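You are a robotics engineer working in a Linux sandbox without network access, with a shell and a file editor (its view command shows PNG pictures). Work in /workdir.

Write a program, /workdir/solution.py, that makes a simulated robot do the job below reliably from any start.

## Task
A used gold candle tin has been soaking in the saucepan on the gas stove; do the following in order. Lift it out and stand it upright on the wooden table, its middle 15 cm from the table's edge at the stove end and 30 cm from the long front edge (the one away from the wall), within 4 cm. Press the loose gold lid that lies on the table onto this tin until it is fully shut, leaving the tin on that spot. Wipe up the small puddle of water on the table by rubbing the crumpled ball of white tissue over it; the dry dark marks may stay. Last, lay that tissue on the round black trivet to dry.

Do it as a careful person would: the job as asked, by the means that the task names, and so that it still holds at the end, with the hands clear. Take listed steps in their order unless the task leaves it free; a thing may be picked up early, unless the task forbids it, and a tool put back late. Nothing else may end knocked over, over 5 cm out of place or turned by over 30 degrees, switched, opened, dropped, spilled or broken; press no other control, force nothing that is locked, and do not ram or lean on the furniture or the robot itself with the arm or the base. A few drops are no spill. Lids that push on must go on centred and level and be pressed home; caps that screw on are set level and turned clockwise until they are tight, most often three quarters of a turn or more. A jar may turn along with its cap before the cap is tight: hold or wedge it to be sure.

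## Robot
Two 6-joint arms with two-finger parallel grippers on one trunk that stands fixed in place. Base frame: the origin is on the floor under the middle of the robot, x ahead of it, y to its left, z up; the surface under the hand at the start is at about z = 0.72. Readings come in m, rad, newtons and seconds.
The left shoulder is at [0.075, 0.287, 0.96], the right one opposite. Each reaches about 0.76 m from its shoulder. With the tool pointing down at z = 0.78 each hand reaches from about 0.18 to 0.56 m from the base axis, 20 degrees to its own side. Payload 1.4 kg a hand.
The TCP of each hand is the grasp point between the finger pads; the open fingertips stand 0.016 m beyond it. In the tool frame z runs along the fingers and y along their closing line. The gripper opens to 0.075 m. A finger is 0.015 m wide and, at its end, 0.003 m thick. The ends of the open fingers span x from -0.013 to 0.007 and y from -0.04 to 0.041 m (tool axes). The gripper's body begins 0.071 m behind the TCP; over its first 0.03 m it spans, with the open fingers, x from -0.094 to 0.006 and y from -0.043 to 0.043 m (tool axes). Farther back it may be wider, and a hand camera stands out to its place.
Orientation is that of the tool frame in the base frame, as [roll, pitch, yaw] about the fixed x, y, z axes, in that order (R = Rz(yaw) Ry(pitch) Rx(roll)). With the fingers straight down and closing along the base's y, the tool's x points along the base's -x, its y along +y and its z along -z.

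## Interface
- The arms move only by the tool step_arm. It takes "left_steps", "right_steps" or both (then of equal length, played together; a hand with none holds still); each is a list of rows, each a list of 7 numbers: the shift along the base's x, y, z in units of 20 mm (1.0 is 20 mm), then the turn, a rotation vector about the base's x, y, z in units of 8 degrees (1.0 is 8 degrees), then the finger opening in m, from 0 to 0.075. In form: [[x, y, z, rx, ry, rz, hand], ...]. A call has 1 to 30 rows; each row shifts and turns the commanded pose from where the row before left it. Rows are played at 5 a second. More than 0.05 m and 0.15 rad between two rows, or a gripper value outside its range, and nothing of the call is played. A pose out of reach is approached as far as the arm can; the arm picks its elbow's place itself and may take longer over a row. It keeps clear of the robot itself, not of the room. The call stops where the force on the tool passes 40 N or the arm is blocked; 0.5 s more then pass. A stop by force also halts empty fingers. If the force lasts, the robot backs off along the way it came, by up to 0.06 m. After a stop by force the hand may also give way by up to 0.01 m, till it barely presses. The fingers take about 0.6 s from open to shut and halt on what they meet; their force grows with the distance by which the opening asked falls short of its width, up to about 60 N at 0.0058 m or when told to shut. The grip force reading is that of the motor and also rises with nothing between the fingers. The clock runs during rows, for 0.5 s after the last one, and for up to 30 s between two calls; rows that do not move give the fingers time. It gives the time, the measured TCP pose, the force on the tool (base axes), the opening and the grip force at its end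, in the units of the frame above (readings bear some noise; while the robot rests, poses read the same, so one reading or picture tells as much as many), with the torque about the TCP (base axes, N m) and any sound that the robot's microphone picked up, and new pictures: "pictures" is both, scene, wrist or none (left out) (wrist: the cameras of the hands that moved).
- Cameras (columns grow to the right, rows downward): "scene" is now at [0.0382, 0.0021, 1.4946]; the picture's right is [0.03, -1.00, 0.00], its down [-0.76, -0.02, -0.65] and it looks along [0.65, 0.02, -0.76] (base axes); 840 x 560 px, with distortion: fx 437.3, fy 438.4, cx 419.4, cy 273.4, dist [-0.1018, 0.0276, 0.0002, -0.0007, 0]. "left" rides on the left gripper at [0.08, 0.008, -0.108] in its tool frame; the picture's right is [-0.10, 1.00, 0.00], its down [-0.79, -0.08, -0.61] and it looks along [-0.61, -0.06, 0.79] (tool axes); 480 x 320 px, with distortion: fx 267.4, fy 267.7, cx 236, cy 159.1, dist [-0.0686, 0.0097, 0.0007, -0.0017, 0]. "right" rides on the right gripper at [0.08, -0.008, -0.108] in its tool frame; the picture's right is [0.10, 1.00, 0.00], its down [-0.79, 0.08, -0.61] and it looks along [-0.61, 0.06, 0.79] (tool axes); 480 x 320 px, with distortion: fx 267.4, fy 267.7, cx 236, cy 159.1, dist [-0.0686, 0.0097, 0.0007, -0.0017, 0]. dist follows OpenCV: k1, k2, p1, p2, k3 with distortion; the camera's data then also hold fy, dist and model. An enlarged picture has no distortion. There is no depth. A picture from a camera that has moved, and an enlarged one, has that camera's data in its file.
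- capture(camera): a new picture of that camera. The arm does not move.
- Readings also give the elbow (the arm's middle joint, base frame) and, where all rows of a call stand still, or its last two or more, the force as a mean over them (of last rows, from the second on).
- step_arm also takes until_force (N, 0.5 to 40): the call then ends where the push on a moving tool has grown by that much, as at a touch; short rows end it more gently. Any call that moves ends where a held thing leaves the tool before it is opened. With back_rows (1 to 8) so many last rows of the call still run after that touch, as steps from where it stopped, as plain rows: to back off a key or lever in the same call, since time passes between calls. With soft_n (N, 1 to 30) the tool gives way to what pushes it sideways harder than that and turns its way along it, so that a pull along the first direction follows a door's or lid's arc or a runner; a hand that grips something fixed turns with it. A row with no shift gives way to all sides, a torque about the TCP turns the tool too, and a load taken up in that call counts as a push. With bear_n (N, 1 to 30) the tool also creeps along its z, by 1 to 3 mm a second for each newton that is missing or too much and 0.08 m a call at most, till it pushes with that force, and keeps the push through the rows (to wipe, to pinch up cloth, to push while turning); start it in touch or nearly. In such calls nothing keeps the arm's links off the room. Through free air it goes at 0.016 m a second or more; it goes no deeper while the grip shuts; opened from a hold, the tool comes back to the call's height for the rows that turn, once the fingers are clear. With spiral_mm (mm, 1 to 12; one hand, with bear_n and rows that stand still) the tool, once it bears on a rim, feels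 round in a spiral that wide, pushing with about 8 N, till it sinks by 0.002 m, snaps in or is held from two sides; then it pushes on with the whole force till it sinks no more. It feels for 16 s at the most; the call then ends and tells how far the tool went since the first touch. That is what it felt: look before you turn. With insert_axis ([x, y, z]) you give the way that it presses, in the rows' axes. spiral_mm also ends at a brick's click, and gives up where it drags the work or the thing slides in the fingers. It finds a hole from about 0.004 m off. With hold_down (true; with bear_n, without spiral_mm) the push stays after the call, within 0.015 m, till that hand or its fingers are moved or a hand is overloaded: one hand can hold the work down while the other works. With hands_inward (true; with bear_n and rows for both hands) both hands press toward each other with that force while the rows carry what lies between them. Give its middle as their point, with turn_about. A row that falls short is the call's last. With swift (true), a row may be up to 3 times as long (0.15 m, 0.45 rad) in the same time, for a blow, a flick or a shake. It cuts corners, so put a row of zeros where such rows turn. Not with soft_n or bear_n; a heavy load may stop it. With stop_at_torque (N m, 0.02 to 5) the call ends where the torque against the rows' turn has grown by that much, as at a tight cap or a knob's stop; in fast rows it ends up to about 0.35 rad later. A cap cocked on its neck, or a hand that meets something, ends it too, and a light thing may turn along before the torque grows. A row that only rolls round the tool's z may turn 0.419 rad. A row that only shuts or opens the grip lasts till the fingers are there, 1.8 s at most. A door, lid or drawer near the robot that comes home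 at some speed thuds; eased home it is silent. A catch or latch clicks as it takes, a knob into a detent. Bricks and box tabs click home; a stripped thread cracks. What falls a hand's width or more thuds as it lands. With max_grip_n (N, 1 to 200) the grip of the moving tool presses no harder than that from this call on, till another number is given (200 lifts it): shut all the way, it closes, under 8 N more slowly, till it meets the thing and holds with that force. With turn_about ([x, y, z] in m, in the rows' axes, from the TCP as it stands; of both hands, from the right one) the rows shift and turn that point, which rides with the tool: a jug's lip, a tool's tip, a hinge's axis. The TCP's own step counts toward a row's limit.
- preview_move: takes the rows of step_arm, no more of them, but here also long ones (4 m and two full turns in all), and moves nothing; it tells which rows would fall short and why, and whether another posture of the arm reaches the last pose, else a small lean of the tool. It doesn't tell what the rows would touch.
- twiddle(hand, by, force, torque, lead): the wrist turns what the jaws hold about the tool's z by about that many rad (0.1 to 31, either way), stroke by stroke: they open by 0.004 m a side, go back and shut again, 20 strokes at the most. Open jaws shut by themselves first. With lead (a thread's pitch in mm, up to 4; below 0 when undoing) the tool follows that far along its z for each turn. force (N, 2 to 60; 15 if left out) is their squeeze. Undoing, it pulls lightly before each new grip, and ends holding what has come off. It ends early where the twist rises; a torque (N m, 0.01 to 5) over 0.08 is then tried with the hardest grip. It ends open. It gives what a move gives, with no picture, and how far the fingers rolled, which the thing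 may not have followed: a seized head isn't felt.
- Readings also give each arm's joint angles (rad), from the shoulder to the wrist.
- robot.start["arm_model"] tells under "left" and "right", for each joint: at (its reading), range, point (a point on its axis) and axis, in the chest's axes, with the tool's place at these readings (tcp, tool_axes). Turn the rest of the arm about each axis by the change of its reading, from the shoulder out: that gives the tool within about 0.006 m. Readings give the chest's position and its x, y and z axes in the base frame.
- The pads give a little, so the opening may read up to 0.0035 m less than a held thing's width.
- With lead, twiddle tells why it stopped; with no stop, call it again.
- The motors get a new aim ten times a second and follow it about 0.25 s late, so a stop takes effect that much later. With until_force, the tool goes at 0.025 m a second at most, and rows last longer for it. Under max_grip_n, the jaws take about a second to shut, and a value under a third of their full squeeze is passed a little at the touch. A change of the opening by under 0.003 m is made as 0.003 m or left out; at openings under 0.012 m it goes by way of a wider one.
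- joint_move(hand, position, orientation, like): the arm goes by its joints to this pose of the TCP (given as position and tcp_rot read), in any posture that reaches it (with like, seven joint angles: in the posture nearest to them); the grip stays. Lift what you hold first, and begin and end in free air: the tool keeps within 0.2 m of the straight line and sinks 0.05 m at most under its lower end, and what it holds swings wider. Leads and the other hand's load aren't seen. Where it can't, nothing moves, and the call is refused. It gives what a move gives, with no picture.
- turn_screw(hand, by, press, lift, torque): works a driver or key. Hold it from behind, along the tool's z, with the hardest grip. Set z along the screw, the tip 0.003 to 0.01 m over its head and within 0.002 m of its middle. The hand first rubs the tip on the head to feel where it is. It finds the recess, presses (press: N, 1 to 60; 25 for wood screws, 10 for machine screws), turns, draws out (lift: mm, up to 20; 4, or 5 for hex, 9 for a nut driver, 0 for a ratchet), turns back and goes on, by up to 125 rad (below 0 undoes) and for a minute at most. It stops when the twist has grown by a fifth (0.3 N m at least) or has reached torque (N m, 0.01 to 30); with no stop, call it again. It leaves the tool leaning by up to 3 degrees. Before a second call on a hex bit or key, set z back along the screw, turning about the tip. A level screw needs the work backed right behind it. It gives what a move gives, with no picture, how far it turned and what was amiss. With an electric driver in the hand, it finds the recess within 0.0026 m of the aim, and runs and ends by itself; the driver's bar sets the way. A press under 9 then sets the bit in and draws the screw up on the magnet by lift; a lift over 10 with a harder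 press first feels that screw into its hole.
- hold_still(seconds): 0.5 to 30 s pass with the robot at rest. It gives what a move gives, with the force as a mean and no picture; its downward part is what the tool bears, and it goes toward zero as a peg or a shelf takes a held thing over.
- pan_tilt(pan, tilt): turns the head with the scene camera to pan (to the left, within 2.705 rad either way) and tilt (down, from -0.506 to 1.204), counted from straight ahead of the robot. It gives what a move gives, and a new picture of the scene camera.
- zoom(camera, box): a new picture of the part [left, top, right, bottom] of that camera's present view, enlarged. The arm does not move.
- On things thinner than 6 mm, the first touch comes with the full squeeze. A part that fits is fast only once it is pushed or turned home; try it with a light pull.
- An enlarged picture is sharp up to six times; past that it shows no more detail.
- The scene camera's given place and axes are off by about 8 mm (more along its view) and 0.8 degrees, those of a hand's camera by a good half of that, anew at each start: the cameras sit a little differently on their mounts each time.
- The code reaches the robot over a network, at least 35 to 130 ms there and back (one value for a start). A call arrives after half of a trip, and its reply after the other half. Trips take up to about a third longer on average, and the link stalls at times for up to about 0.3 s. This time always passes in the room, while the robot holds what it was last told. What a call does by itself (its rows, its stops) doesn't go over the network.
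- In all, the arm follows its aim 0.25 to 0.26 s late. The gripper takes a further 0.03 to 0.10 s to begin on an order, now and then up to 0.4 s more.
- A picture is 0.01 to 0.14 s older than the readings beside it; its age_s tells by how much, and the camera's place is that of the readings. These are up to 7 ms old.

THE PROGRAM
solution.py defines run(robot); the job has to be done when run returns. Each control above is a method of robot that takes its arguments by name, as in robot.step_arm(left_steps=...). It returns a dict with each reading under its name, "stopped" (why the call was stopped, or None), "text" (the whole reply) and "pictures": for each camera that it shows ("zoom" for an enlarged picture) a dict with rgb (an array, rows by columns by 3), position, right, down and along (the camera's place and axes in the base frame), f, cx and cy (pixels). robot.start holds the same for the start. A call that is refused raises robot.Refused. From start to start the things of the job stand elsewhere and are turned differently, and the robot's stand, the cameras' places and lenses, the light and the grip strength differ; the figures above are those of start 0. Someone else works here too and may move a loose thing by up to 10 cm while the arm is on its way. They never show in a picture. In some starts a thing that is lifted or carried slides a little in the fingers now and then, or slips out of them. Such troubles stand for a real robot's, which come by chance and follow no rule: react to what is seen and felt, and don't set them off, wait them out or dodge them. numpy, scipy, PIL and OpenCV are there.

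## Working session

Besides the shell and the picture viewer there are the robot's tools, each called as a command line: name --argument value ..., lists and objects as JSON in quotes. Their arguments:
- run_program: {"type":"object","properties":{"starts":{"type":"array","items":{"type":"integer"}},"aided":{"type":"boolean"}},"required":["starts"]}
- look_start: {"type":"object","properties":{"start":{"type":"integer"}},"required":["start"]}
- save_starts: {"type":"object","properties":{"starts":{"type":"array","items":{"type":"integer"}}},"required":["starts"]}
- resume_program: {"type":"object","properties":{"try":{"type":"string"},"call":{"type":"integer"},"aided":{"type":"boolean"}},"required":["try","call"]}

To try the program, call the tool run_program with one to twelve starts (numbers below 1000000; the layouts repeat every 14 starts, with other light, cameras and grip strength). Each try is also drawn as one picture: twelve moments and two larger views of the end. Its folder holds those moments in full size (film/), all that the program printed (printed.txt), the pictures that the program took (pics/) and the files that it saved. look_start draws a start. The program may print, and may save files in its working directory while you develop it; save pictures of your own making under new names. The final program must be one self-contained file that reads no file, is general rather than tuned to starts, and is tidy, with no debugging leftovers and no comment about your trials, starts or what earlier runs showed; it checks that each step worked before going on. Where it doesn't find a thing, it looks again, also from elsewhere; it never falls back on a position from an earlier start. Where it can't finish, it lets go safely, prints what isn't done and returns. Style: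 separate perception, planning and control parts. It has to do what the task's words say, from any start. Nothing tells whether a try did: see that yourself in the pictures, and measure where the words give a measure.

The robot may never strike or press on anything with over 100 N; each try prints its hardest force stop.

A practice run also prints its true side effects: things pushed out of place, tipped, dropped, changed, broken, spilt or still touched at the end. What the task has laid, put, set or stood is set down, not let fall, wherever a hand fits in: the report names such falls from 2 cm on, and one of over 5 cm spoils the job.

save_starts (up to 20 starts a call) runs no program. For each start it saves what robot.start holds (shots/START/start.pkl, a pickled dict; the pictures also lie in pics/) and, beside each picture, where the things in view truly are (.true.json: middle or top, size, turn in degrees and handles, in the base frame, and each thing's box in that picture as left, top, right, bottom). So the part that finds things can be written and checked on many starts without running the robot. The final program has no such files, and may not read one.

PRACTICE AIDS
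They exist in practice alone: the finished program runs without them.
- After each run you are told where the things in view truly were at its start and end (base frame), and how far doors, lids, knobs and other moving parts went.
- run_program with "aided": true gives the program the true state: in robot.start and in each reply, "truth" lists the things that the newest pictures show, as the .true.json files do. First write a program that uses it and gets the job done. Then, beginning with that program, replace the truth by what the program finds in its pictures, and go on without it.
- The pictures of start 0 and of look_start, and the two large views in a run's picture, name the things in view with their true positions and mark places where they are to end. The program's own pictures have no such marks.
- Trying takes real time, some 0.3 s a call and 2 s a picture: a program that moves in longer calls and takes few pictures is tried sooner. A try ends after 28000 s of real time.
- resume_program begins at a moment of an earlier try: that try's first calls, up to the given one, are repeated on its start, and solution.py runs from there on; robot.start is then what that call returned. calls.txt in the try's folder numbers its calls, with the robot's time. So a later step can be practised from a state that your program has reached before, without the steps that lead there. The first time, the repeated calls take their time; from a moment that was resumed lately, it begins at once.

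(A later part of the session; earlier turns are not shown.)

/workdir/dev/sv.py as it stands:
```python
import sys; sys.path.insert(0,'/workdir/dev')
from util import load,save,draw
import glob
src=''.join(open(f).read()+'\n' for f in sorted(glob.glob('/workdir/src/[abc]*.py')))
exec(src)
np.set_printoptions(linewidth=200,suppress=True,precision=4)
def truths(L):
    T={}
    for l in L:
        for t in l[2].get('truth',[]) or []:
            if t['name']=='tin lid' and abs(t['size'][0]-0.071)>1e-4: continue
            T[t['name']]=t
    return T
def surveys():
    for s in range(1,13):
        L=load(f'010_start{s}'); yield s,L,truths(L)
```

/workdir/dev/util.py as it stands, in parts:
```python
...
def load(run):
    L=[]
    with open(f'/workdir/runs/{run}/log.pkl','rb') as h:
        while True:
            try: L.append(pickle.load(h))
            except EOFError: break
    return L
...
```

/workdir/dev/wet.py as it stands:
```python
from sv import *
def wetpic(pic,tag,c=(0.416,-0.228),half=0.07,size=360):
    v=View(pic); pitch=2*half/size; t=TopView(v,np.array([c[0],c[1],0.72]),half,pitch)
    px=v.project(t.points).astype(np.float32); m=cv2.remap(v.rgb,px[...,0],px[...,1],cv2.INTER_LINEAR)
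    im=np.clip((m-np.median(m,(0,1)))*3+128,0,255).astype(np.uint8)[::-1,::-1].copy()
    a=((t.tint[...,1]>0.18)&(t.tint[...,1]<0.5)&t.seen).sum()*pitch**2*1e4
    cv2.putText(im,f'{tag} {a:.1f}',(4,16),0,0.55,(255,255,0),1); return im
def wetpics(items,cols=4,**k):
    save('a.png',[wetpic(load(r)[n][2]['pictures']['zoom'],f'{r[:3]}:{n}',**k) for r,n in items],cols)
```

resume_program --try "021_start0" --call 201 --aided true

```text
start 0: the program ran to its end; ended at 1054 s after 118 calls; force stops 0; side effects: tissue wad is still touched; picture: runs/022_start0/film.png
truly, at the start (base frame, m): used tin middle [0.389, 0.233, 0.775], turned -45.0 degrees; table middle top [0.601, -0.177, 0.72], turned -45.0 degrees; crumpled tissue middle [0.658, -0.157, 0.729], its own corners [[0.613, -0.15, 0.726], [0.663, -0.19, 0.72], [0.699, -0.158, 0.72], [0.656, -0.124, 0.721]], 61% lying open; trivet top [0.556, -0.457, 0.738], turned -122.0 degrees; saucepan middle [0.431, 0.176, 0.785], turned -57.0 degrees; tin lid middle [0.58, -0.042, 0.726], turned -45.0 degrees; gas knob middle [0.272, 0.213, 0.644], turned to -0.0 degrees (shut 0.0, open -120.0)
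truly, at the end (base frame, m): used tin middle [0.389, 0.233, 0.775], turned -45.0 degrees; table middle top [0.601, -0.177, 0.72], turned -45.0 degrees; crumpled tissue middle [0.515, -0.416, 0.815], its own corners [[0.516, -0.416, 0.806], [0.527, -0.414, 0.808], [0.523, -0.415, 0.813], [0.508, -0.413, 0.817]], 8% lying open; trivet top [0.556, -0.457, 0.738], turned -122.0 degrees; trivet middle [0.556, -0.457, 0.729], turned -122.0 degrees; saucepan middle [0.431, 0.176, 0.785], turned -57.0 degrees; tin lid middle [0.58, -0.042, 0.726], turned -45.0 degrees; probe thermometer middle [0.847, -0.704, 0.728], turned -44.0 degrees; lighter middle [0.69, -0.062, 0.726], turned -15.0 degrees; paper tissue middle [0.921, -0.334, 0.72], its own corners [[0.86, -0.375, 0.72], [0.958, -0.396, 0.72], [0.981, -0.293, 0.72], [0.883, -0.271, 0.72]], 100% lying open; notebook cover middle [0.939, -0.39, 0.726], turned to -0.0 degrees (shut 0.0, open 178.0); notebook middle [0.939, -0.39, 0.723], turned -30.0 degrees; gas knob middle [0.272, 0.213, 0.644], turned to -0.0 degrees (shut 0.0, open -120.0)
truly, parts that move: gas knob turns from 0 (shut) to -120 (open) degrees: -0 at the start, -0 to -0 on the way, -0 at the end; notebook cover turns from 0 (shut) to 178 (open) degrees: -0 at the start, -0 to -0 on the way, -0 at the end
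5 waited tcp [ 0.5193 -0.418   0.8226] gap 0.003 F [-5.8  2.8 -0.9] [0.515, -0.416, 0.816] 0.831 0.08
9 waited tcp [ 0.5194 -0.418   0.8227] gap 0.003 F [-6.7  1.7  0.2] [0.515, -0.416, 0.816] 0.831 0.08
13 waited tcp [ 0.5194 -0.4181  0.8227] gap 0.003 F [-6.   2.3 -0.3] [0.515, -0.416, 0.816] 0.831 0.08
46 wiped tcp [ 0.5212 -0.4179  0.822 ] gap 0.003 F [-10.4   3.2   0.6] [0.517, -0.416, 0.816] 0.83 0.08
80 wiped tcp [ 0.5209 -0.4206  0.82  ] gap 0.003 F [-10.4   3.3  -0.6] [0.517, -0.418, 0.813] 0.828 0.08
115 wiped tcp [ 0.519  -0.4181  0.8214] gap 0.003 F [-7.7  2.4 -0.8] [0.515, -0.416, 0.815] 0.83 0.08
118 waited tcp [ 0.519  -0.4181  0.8215] gap 0.003 F [-5.2  2.1  0.2] [0.515, -0.416, 0.815] 0.83 0.08
```

```bash
cd /workdir/dev; python3 -c "
from wet import *
L=load('022_start0')
wetpics([('021_start0',59),('021_start0',91)]+[('022_start0',n) for n,l in enumerate(L) if l[0]=='zoom'],5,half=0.08)"
```

```text
(no output)
```

View /workdir/dev/a.png

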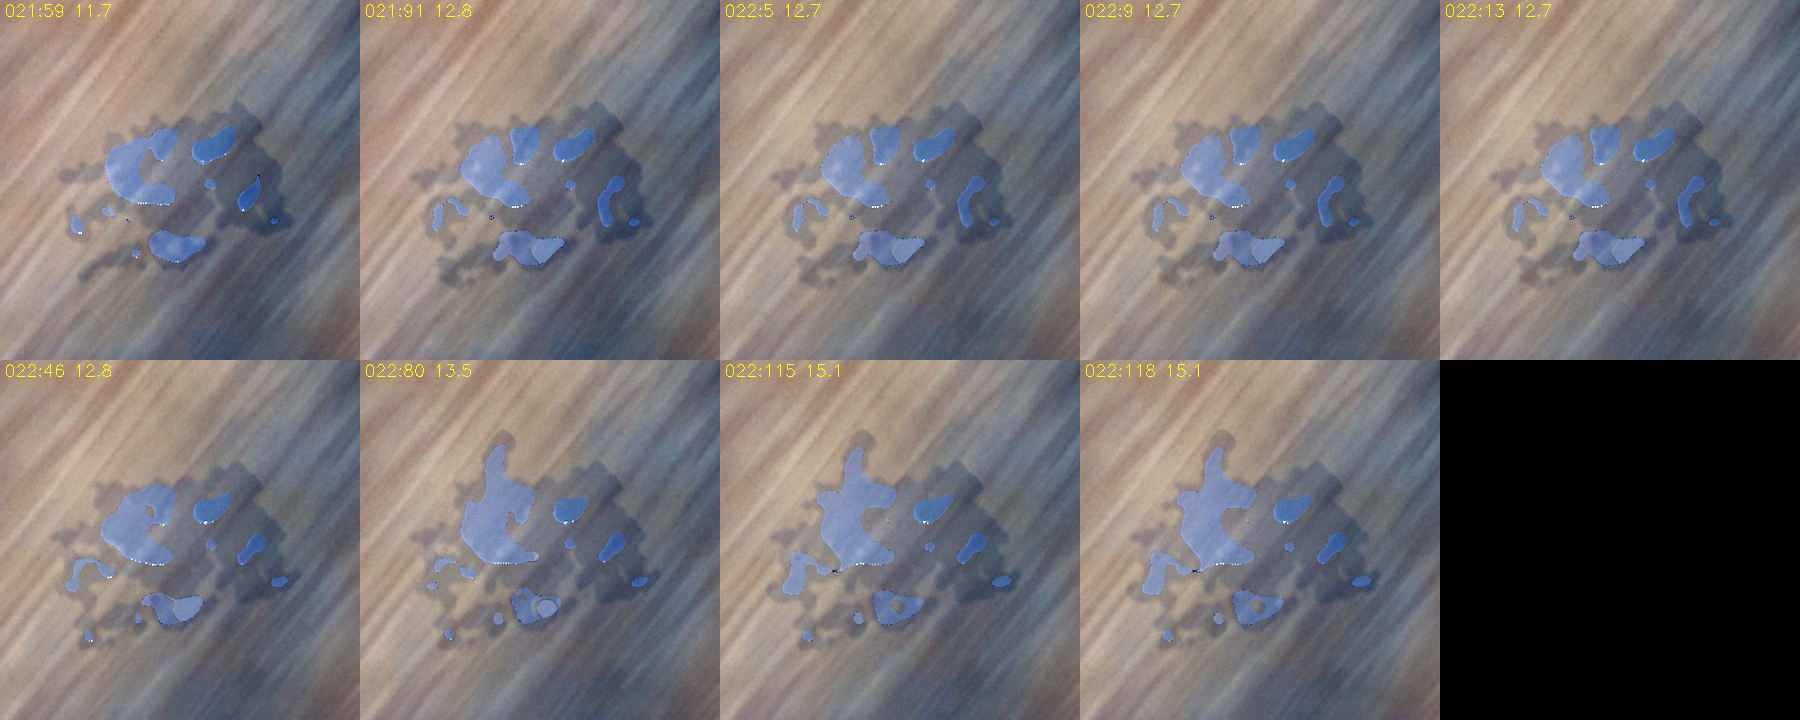

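```bash
cd /workdir && wc -l src/* && cat src/a_head.py src/b_view.py
```

```text
   95 src/a_head.py
  228 src/b_view.py
  187 src/c_scene.py
  142 src/d_kin.py
  175 src/e_ctl.py
  827 total
"""Lift a candle tin out of a saucepan, lid it, wipe up a puddle and lay the tissue on the trivet.

Parts: geometry, perception (pictures -> places), planning (places -> hand poses),
control (hand poses -> motor rows) and the job, which ties them together.
Lengths are in metres, angles in radians, places in the robot's base frame.
"""
from dataclasses import dataclass

import cv2
import numpy as np
from scipy import ndimage
from scipy.optimize import least_squares
from scipy.spatial.transform import Rotation

TABLE_Z = 0.72
TIN_RADIUS, TIN_HEIGHT = 0.034, 0.054
RIM_RADIUS = 0.033
LID_RADIUS, LID_HEIGHT = 0.0355, 0.012
PAN_RADIUS, PAN_RIM_Z, HANDLE_END = 0.090, 0.829, 0.24
TRIVET_RADIUS, TRIVET_HEIGHT = 0.09, 0.018
SPOT_FROM_END, SPOT_FROM_FRONT = 0.15, 0.30
EDGING = 0.009  # how far inside the table's white edge its wood seems to end
# Colours as (tint, tolerance); see tints().
WOOD_TINT = (0.0, 0.0, -0.1), (0.10, 0.20, 0.6)
LID_TINT = (0.21, 0.43, 0.06), (0.08, 0.17, 0.4)
WATER_TINT = (0.10, 0.33, -0.02), (0.08, 0.17, 0.25)
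OPEN = 0.075
TIP = np.array([0.007, 0.0, 0.016])  # the fingertips' corner on the camera's side, tool frame
UP = np.array([0.0, 0.0, 1.0])


class Setback(Exception):
    """A step did not work out; the job looks again and decides what to do next."""


# ----------------------------------------------------------------------------------------------
# Geometry
# ----------------------------------------------------------------------------------------------

def unit(v):
    return v / np.linalg.norm(v, axis=-1, keepdims=True)


def turn(rotvec):
    return Rotation.from_rotvec(rotvec).as_matrix()


def rotvec(matrix):
    return Rotation.from_matrix(matrix).as_rotvec()


def angle_between(a, b):
    return float(np.arctan2(np.linalg.norm(np.cross(a, b)), a @ b))


def align(a, b):
    """The least rotation that takes direction a to direction b."""
    axis = np.cross(a, b)
    size = np.linalg.norm(axis)
    return np.eye(3) if size < 1e-9 else turn(axis / size * angle_between(a, b))


def at_height(point, z):
    return np.array([point[0], point[1], z])


def flat_distance(a, b):
    return float(np.hypot(a[0] - b[0], a[1] - b[1]))


def heading(yaw):
    return np.array([np.cos(yaw), np.sin(yaw), 0.0])


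def tool_axes(yaw, tilt):
    """Fingers that close level and lean by tilt from straight down toward the heading yaw."""
    return turn(UP * yaw) @ turn([0.0, -tilt, 0.0]) @ np.diag([-1.0, 1.0, -1.0])


@dataclass
class Ring:
    """A circle in space; support is the share of its outline that a picture showed."""
    centre: np.ndarray
    normal: np.ndarray
    radius: float
    support: float = 0.0

    def spokes(self, count):
        t = np.linspace(0, 2 * np.pi, count, endpoint=False)
        return np.c_[np.cos(t), np.sin(t), 0 * t] @ align(UP, self.normal).T

    def points(self, count):
        return self.centre + self.radius * self.spokes(count)


# ----------------------------------------------------------------------------------------------
# Perception
# ----------------------------------------------------------------------------------------------

class View:
    """A picture with its lens and the camera's place (axes: rows right, down, along)."""

    def __init__(self, picture, position=None, axes=None):
        self.rgb = np.asarray(picture["rgb"], np.float32)
        self.size = np.array(self.rgb.shape[1::-1])
        self.position = np.array(picture["position"] if position is None else position, float)
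        if axes is None:
            axes = Rotation.from_matrix([picture["right"], picture["down"], picture["along"]]).as_matrix()
        self.axes = axes
        self.focal = np.array([picture["f"], picture.get("fy", picture["f"])], float)
        self.middle = np.array([picture["cx"], picture["cy"]], float)
        self.dist = np.array(picture.get("dist", np.zeros(5)), float)

    def project(self, points):
        local = (np.asarray(points) - self.position) @ self.axes.T
        x, y = np.moveaxis(local[..., :2] / np.maximum(local[..., 2:], 1e-3), -1, 0)
        if self.dist.any():
            k1, k2, p1, p2, k3 = self.dist
            r2 = np.minimum(x * x + y * y, 2.0)
            gain = 1 + r2 * (k1 + r2 * (k2 + r2 * k3))
            x, y = (x * gain + 2 * p1 * x * y + p2 * (r2 + 2 * x * x),
                    y * gain + 2 * p2 * x * y + p1 * (r2 + 2 * y * y))
        return np.stack([x, y], -1) * self.focal + self.middle

    def rays(self, pixels):
        pixels = np.asarray(pixels, float)
        flat = ((pixels - self.middle) / self.focal).reshape(-1, 1, 2)
        flat = cv2.undistortPoints(flat, np.eye(3), self.dist).reshape(pixels.shape)
        return unit(np.concatenate([flat, np.ones(flat.shape[:-1] + (1,))], -1) @ self.axes)

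    def on_level(self, pixels, z):
        rays = self.rays(pixels)
        return self.position + rays * (z - self.position[2]) / rays[..., 2:]

    def inside(self, pixels, margin=0):
        return np.all((pixels >= margin) & (pixels <= self.size - 1 - margin), axis=-1)

    def pixel_size(self, point):
        return float((point - self.position) @ self.axes[2]) / self.focal[0]

    def box_around(self, points, margin=0.0):
        """A zoom box of the picture's own shape that holds the points."""
        pixels = self.project(points)
        low, high = pixels.min(0), pixels.max(0)
        share = np.clip(((high - low) * (1 + margin) / self.size).max(), 1 / 6, 1.0)
        span = share * self.size
        corner = np.clip((low + high - span) / 2, 0, self.size - span)
        return [int(v) for v in np.r_[corner, corner + span]]


def blur(image, sigma):
    return cv2.GaussianBlur(image, (0, 0), sigma)


def sample(image, pixels):
    return ndimage.map_coordinates(image, [pixels[..., 1], pixels[..., 0]], order=1, mode="nearest")


def derivative(image, du, dv):
    return cv2.Sobel(image.astype(np.float32), cv2.CV_32F, du, dv, scale=1 / 8 if du + dv == 1 else 1 / 4)


class StepEdges:
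    """Answers where a quantity falls off in a given direction, as at the border of a bright patch."""

    def __init__(self, image, contrast, sigma=1.2):
        smooth = blur(image / contrast, sigma) * sigma * np.sqrt(2 * np.pi)
        self.maps = [-derivative(smooth, 1, 0), -derivative(smooth, 0, 1)]

    @staticmethod
    def weights(normals):
        return [normals[..., 0], normals[..., 1]]


class LineEdges:
    """Answers where a thin bright line runs across a given direction."""

    def __init__(self, image, contrast, sigma):
        smooth = blur(image / contrast, sigma) * 2 * sigma ** 2
        uu, uv, vv = (-derivative(smooth, *order) for order in ((2, 0), (1, 1), (0, 2)))
        self.maps = [uu, uv, vv]

    @staticmethod
    def weights(normals):
        u, v = normals[..., 0], normals[..., 1]
        return [u * u, 2 * u * v, v * v]


def outline(view, ring, count):
    """The ring's pixels and, at each, the direction that points out of the ring."""
    pixels = view.project(ring.points(count))
    along = np.roll(pixels, -1, 0) - np.roll(pixels, 1, 0)
    normals = unit(np.c_[along[:, 1], -along[:, 0]] + 1e-9)
    return pixels, normals * np.sign(np.sum(normals * (pixels - pixels.mean(0))))


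def leaned(normal, a, b):
    return align(UP, normal) @ unit(np.array([a, b, 1.0]))


def ring_candidates(view, edges, guess, across, along, lean, keep=6):
    """The best places for the ring on a grid across and along the line of sight."""
    sight = unit(guess.centre - view.position)
    side = unit(np.cross(sight, view.axes[1]))
    distance = np.linalg.norm(guess.centre - view.position)
    step = max(guess.radius / 18, 2 * view.pixel_size(guess.centre))
    spread = 2 * int(np.ceil(0.7 * step / view.pixel_size(guess.centre))) + 1
    directions = np.array([heading(a)[:2] for a in np.arange(16) * np.pi / 8])
    votes = np.array([cv2.dilate(np.clip(sum(float(w) * m for w, m in zip(edges.weights(d), edges.maps)), 0, 1),
                                 np.ones((spread, spread), np.uint8)) for d in directions])
    votes = np.pad(votes, ((0, 0), (1, 1), (1, 1)))

    def span(limit, pitch):
        return np.linspace(-limit, limit, 2 * int(round(limit / pitch)) + 1) if limit > pitch / 2 else [0.0]

    a, b, c = (g.reshape(-1, 1) for g in np.meshgrid(
        span(across, step), span(across, step), span(along, step * distance / guess.radius)))
    centres = guess.centre + a * side + b * np.cross(sight, side) + c * sight
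    found = []
    for tip in span(lean, 0.07):
        ring = Ring(guess.centre, turn(side * tip) @ guess.normal, guess.radius)
        bins = np.argmax(outline(view, ring, 48)[1] @ directions.T, axis=1)
        pixels = view.project(centres[:, None] + ring.radius * ring.spokes(48))
        u, v = np.moveaxis(np.clip(np.rint(pixels) + 1, 0, view.size + 1).astype(int), -1, 0)
        scores = votes[bins, v, u].mean(1)
        found += [Ring(centres[i], ring.normal, ring.radius, scores[i]) for i in np.argsort(-scores)[:200]]
    best = []
    for ring in sorted(found, key=lambda r: -r.support):
        if len(best) < keep and all(np.linalg.norm(np.cross(ring.centre - r.centre, sight)) > 1.5 * step for r in best):
            best.append(ring)
    return best, spread


def refine_ring(view, edges, ring, guess, along, lean, window):
    """Pulls the ring onto the nearest edges; the guess holds what the picture leaves open."""
    count = 120
    sight = unit(guess.centre - view.position)

    def shifted(x):
        return Ring(ring.centre + x[:3], leaned(ring.normal, x[3], x[4]), ring.radius)

    def residuals(trial):
        return np.r_[np.sum((view.project(trial.points(count)) - targets) * normals, axis=1),
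                     (trial.normal - guess.normal) / max(lean, 1e-3),
                     (trial.centre - guess.centre) @ sight / max(along, 1e-4)]

    for reach in (window, 0.6 * window + 1, 3.0, 2.0):
        pixels, normals = outline(view, ring, count)
        offsets = np.linspace(-reach, reach, 2 * int(4 * reach) + 1)
        probes = pixels[:, None] + offsets[:, None] * normals[:, None]
        answer = sum(w[:, None] * sample(m, probes) for w, m in zip(edges.weights(normals), edges.maps))
        peak = answer.argmax(1)
        strength = np.clip(answer.max(1), 0, 1) * view.inside(pixels, 3) * (peak > 0) * (peak < len(offsets) - 1)
        targets = pixels + offsets[peak, None] * normals
        start = residuals(ring)
        slopes = np.array([residuals(shifted(x)) - start for x in np.eye(5) * 1e-4]).T / 1e-4
        misses = start
        for scale in reach * np.array([1.0, 0.6, 0.4, 0.25, 0.25]):
            weights = np.r_[strength / (1 + (misses[:count] / scale) ** 2), np.ones(4)]
            x = -np.linalg.solve(slopes.T * weights @ slopes + np.eye(5), slopes.T * weights @ start)
            misses = start + slopes @ x
        ring = shifted(x)
        ring.support = float(np.mean(strength * np.exp(-0.5 * misses[:count] ** 2)))
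    return ring


def fit_ring(view, edges, guess, across, along, lean):
    """The ring of the guess's size that the picture supports best, within the given limits of the guess."""
    candidates, spread = ring_candidates(view, edges, guess, across, along, lean)
    return max((refine_ring(view, edges, ring, guess, along, lean, spread) for ring in candidates),
               key=lambda ring: ring.support)


def tints(rgb):
    """Greenness, blueness and lightness as logarithms, all zero for the wood in this camera's colour cast."""
    r, g, b = np.moveaxis(blur(rgb, 0.8) + 6, -1, 0)
    tint = np.log(np.dstack([g / r, b / r, r + g + b]))
    wood = (r > 66) & (r < 255) & (g < 0.88 * r) & (g > 0.6 * r) & (b < 0.75 * g) & (b > 0.3 * r)
    return tint - (np.median(tint[wood], 0) if wood.mean() > 0.02 else np.log([0.72, 0.45, 380.0])).astype(np.float32)


def lid_edges(view, _place):
    """The lid's top is much paler than the wood, which its side mirrors."""
    return StepEdges(np.clip(tints(view.rgb) @ [1.0, 0.5, 0.0], -0.1, 0.55), 0.22)


def rim_edges(view, place):
    """The tin's rolled rim shows as a thin bright line."""
    brightness = np.log(view.rgb[..., :2].mean(-1) + 25)
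    return LineEdges(brightness, 0.10, float(np.clip(0.0004 / view.pixel_size(place), 1.0, 2.2)))


def camera_from_fingertips(view, gap):
    """The hand camera's true place in the tool frame, from the open fingertips seen against the wood.

    The view is in tool axes. Returns None unless both tips show cleanly.
    """
    pitch = 0.0001
    xs, ys = np.arange(0.020, -0.016, -pitch), np.arange(-0.06, 0.06, pitch)
    grid = np.stack(np.broadcast_arrays(xs[:, None], ys[None, :], TIP[2]), -1)
    warmth = sample(blur(view.rgb[..., 0] - 0.6 * view.rgb[..., 2], 1.0), view.project(grid))
    apexes, faces = [], []
    for sign in (-1, 1):
        near = (sign * ys > gap / 2 - 0.013) & (sign * ys < gap / 2 + 0.02)
        patch, across = warmth[:, near][:, ::sign], ys[near][::sign]
        dark, bright = np.percentile(patch[-60:], 15), np.median(patch[:120])
        labels, _ = ndimage.label(ndimage.binary_opening(patch < (dark + bright) / 2, iterations=2))
        sizes = np.bincount(labels[-20:].ravel(), minlength=2)
        finger = labels == 1 + sizes[1:].argmax()
        top = finger.any(1).argmax()
        if bright - dark < 20 or not 5 < top < len(xs) - 100:
            return None
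        inner = across[finger[top + 30:top + 90].argmax(1)]
        if np.ptp(inner) > 0.002 or not 0.002 < finger[top + 25].sum() * pitch < 0.007:
            return None
        apexes.append(xs[top])
        faces.append(np.median(inner))
    if abs(apexes[0] - apexes[1]) > 0.002:
        return None
    seen = np.array([np.mean(apexes), np.mean(faces), TIP[2]])
    return TIP - (seen - view.position) * gap / (faces[1] - faces[0])
```

```bash
cd /workdir && cat src/c_scene.py
```

```text
class TopView:
    """A picture redrawn from straight above on one level, with each place's tint against the wood."""

    def __init__(self, view, middle, half_size, pitch):
        self.pitch = pitch
        steps = np.arange(-half_size, half_size, pitch)
        self.points = middle + np.stack(np.broadcast_arrays(steps[:, None], steps[None, :], 0.0), -1)
        pixels = view.project(self.points).astype(np.float32)
        self.seen = view.inside(pixels) & ((self.points - view.position) @ view.axes[2] > 0.02)
        sharp = blur(view.rgb, max(0.4 * pitch / view.pixel_size(middle), 0.3))
        rgb = cv2.remap(sharp, pixels[..., 0], pixels[..., 1], cv2.INTER_LINEAR) * self.seen[..., None]
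        self.tint = tints(rgb)
        self.wood = self.like(WOOD_TINT) > 0.5

    def like(self, colour):
        """From 0 to 1, how near each place's tint is to the colour (its tint and its tolerance)."""
        tint, tolerance = colour
        return self.seen / (1 + np.sum(((self.tint - tint) / tolerance) ** 2, -1) ** 2)

    def ring_mean(self, image, inner, outer):
        """At each place, the image's mean between the two distances from it."""
        steps = np.arange(-np.ceil(outer / self.pitch), np.ceil(outer / self.pitch) + 1) * self.pitch
        distance = np.hypot(steps[:, None], steps)
        kernel = ((distance >= inner) & (distance <= outer)).astype(np.float32)
        return cv2.filter2D(image.astype(np.float32), -1, kernel / kernel.sum(), borderType=cv2.BORDER_CONSTANT)

    def best(self, score):
        index = np.unravel_index(score.argmax(), score.shape)
        return self.points[index], float(score[index])

    def patches(self, mask, least_area, greatest_area):
        """The mask's connected parts with an area in the range."""
        labels, count = ndimage.label(mask)
        areas = np.bincount(labels.ravel(), minlength=count + 1) * self.pitch ** 2
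        found = []
        for label in 1 + np.flatnonzero((areas[1:] > least_area) & (areas[1:] < greatest_area)):
            part = ndimage.binary_fill_holes(labels == label)
            distance = cv2.distanceTransform((~part).astype(np.uint8), cv2.DIST_L2, 3) * self.pitch
            border = (distance > 0.005) & (distance < 0.012)
            found.append(Patch(self.points[part], part.sum() * self.pitch ** 2, float(self.wood[border].mean())))
        return found


@dataclass
class Patch:
    """A flat outline on a level; alone is the share of its border that is bare wood."""
    points: np.ndarray
    area: float
    alone: float

    @property
    def centre(self):
        return self.points.mean(0)

    def width(self, direction):
        return float(np.ptp(self.points @ direction))


@dataclass
class Table:
    """The corner between the stove end and the front edge, and the ways into the top from each."""
    corner: np.ndarray
    from_end: np.ndarray
    from_front: np.ndarray

    @property
    def spot(self):
        return self.corner + SPOT_FROM_END * self.from_end + SPOT_FROM_FRONT * self.from_front

    def holds(self, points, margin=0.0):
        return np.minimum((points - self.corner) @ self.from_end, (points - self.corner) @ self.from_front) > margin


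@dataclass
class Pan:
    rim: Ring
    handle: np.ndarray


def whole_top(view, z):
    return TopView(view, np.array([0.6, -0.05, z]), 0.62, 0.002)


def find_pan(view):
    """The saucepan: a bright, grey ring with a darker inside, and a strip that leads away from it."""
    top = whole_top(view, PAN_RIM_Z)
    light = top.tint[..., 2]
    rim, wall = (top.ring_mean(light, PAN_RADIUS + a, PAN_RADIUS + b) for a, b in ((-0.003, 0.003), (-0.016, -0.008)))
    grey = top.ring_mean(top.tint[..., 1] > 0.6, PAN_RADIUS - 0.003, PAN_RADIUS + 0.003)
    outside = top.ring_mean(light, PAN_RADIUS + 0.009, PAN_RADIUS + 0.016)
    centre, score = top.best(np.minimum(rim - wall, rim - outside) * grey ** 2)
    if score < 0.12:
        return None
    ways = np.array([heading(a) for a in np.radians(np.arange(0, 360, 1.5))])[:, None]
    line = centre + ways * np.linspace(PAN_RADIUS + 0.03, HANDLE_END - 0.03, 30)[:, None]
    tint = tints(view.rgb)
    left, middle, right = (np.stack([sample(tint[..., c], view.project(line + np.cross(UP, ways) * offset))
                                     for c in range(3)], -1) for offset in (0.026, 0.0, -0.026))
    stands_out = np.minimum(np.abs(middle - left), np.abs(middle - right)) - np.abs(left - right)
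    return Pan(Ring(centre, UP, PAN_RADIUS, score), ways[np.median(stands_out @ [1, 1, 0.3], 1).argmax(), 0])


def find_table(top, pan):
    """The table's straight edge that has the pan beyond it, and the longest one square to that."""
    labels, count = ndimage.label(ndimage.binary_opening(top.wood, iterations=2))
    if count == 0:
        return None
    wood = ndimage.binary_fill_holes(labels == 1 + np.bincount(labels.ravel())[1:].argmax())
    border = top.points[wood & ~ndimage.binary_erosion(wood) & ndimage.binary_erosion(top.seen, iterations=3)]
    inner = top.points[wood][::20]

    def edge(angle):
        inward = heading(angle)
        limit = np.percentile(inner @ inward, 0.3)
        depth = border @ inward
        counts, bins = np.histogram(depth, np.arange(limit - 0.03, limit + 0.012, 0.002))
        counts = np.convolve(counts, [1, 2, 1], "same")
        on_edge = depth[np.abs(depth - bins[counts.argmax()] - 0.001) < 0.004]
        return counts.max() * top.pitch / 2, inward, on_edge.mean() if len(on_edge) else limit

    angles = np.radians(np.arange(0, 360, 0.5))
    edges = [edge(angle) for angle in angles]
    ends = [e for e in edges if 0 < e[2] - pan.rim.centre @ e[1] < 0.3]
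    if not ends:
        return None
    end = max(ends, key=lambda e: e[0])
    front = max((e for e in edges if abs(e[1] @ end[1]) < 0.06), key=lambda e: e[0])
    if min(end[0], front[0]) < 0.12:
        return None
    corner = np.linalg.solve([end[1][:2], front[1][:2]], [end[2] - EDGING, front[2] - EDGING])
    return Table(at_height(corner, TABLE_Z), end[1], front[1])


def find_loose_lid(view, table):
    """A pale gold disc of the lid's size with bare wood round it; shut tins show a wall and a label."""
    top = whole_top(view, TABLE_Z + LID_HEIGHT)
    gold = top.ring_mean(top.like(LID_TINT), 0, LID_RADIUS - 0.005)
    bare = top.ring_mean(top.like(WOOD_TINT), LID_RADIUS + 0.003, LID_RADIUS + 0.014)
    centre, score = top.best(gold * bare * table.holds(top.points))
    return Ring(centre, UP, LID_RADIUS, score) if score > 0.45 else None


def find_trivet(view, table):
    """A black ring of the trivet's size on the wood."""
    top = whole_top(view, TABLE_Z + TRIVET_HEIGHT)
    black = (top.tint[..., 2] < -0.45) & (top.tint[..., 1] > 0.35) & top.seen
    rim = top.ring_mean(black, TRIVET_RADIUS - 0.008, TRIVET_RADIUS - 0.002)
    outside = top.ring_mean(black, TRIVET_RADIUS + 0.006, TRIVET_RADIUS + 0.016)
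    centre, score = top.best((rim - outside) * table.holds(top.points, 0.03))
    return Ring(centre, UP, TRIVET_RADIUS, score) if score > 0.45 else None


def find_tissue(top, near):
    """The white ball, of all white patches that lie by themselves the one nearest to a place."""
    white = ndimage.binary_opening((top.tint[..., 1] > 0.55) & (top.tint[..., 2] > 0.0) & top.seen)
    balls = [patch for patch in top.patches(white, 0.0004, 0.007)
             if max(patch.width(heading(a)) for a in np.arange(4) * np.pi / 4) < 0.12]
    return min(balls, key=lambda patch: flat_distance(patch.centre, near) + 0.5 * (1 - patch.alone), default=None)


def find_water(top, table, least_area):
    """The wet patches: as bright as the wood round them but greyer."""
    wet = ndimage.binary_opening(top.like(WATER_TINT) > 0.5) & table.holds(top.points, 0.01)
    return [patch for patch in top.patches(wet, least_area, 0.008) if patch.alone > 0.8]


def find_clutter(top, table):
    """The places on the table where something other than bare wood or water shows."""
    covered = ndimage.binary_opening(top.seen & ~top.wood & (top.like(WATER_TINT) < 0.2), iterations=3)
    return top.points[::3, ::3][(covered & table.holds(top.points, 0.015))[::3, ::3]]


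def line_of_sight(view, patch):
    """The direction from the camera to the middle of the patch's picture."""
    rays = patch.points - view.position
    return unit(np.sum(rays / np.linalg.norm(rays, axis=1, keepdims=True) ** 4, 0))


def triangulate(sightings, z):
    """The point nearest to the (camera place, direction) lines; the level z counts a little too."""
    matrix, vector = 0.04 * np.outer(UP, UP), 0.04 * z * UP
    for position, direction in sightings:
        across = np.eye(3) - np.outer(direction, direction)
        matrix, vector = matrix + across, vector + across @ position
    return np.linalg.solve(matrix, vector)
```

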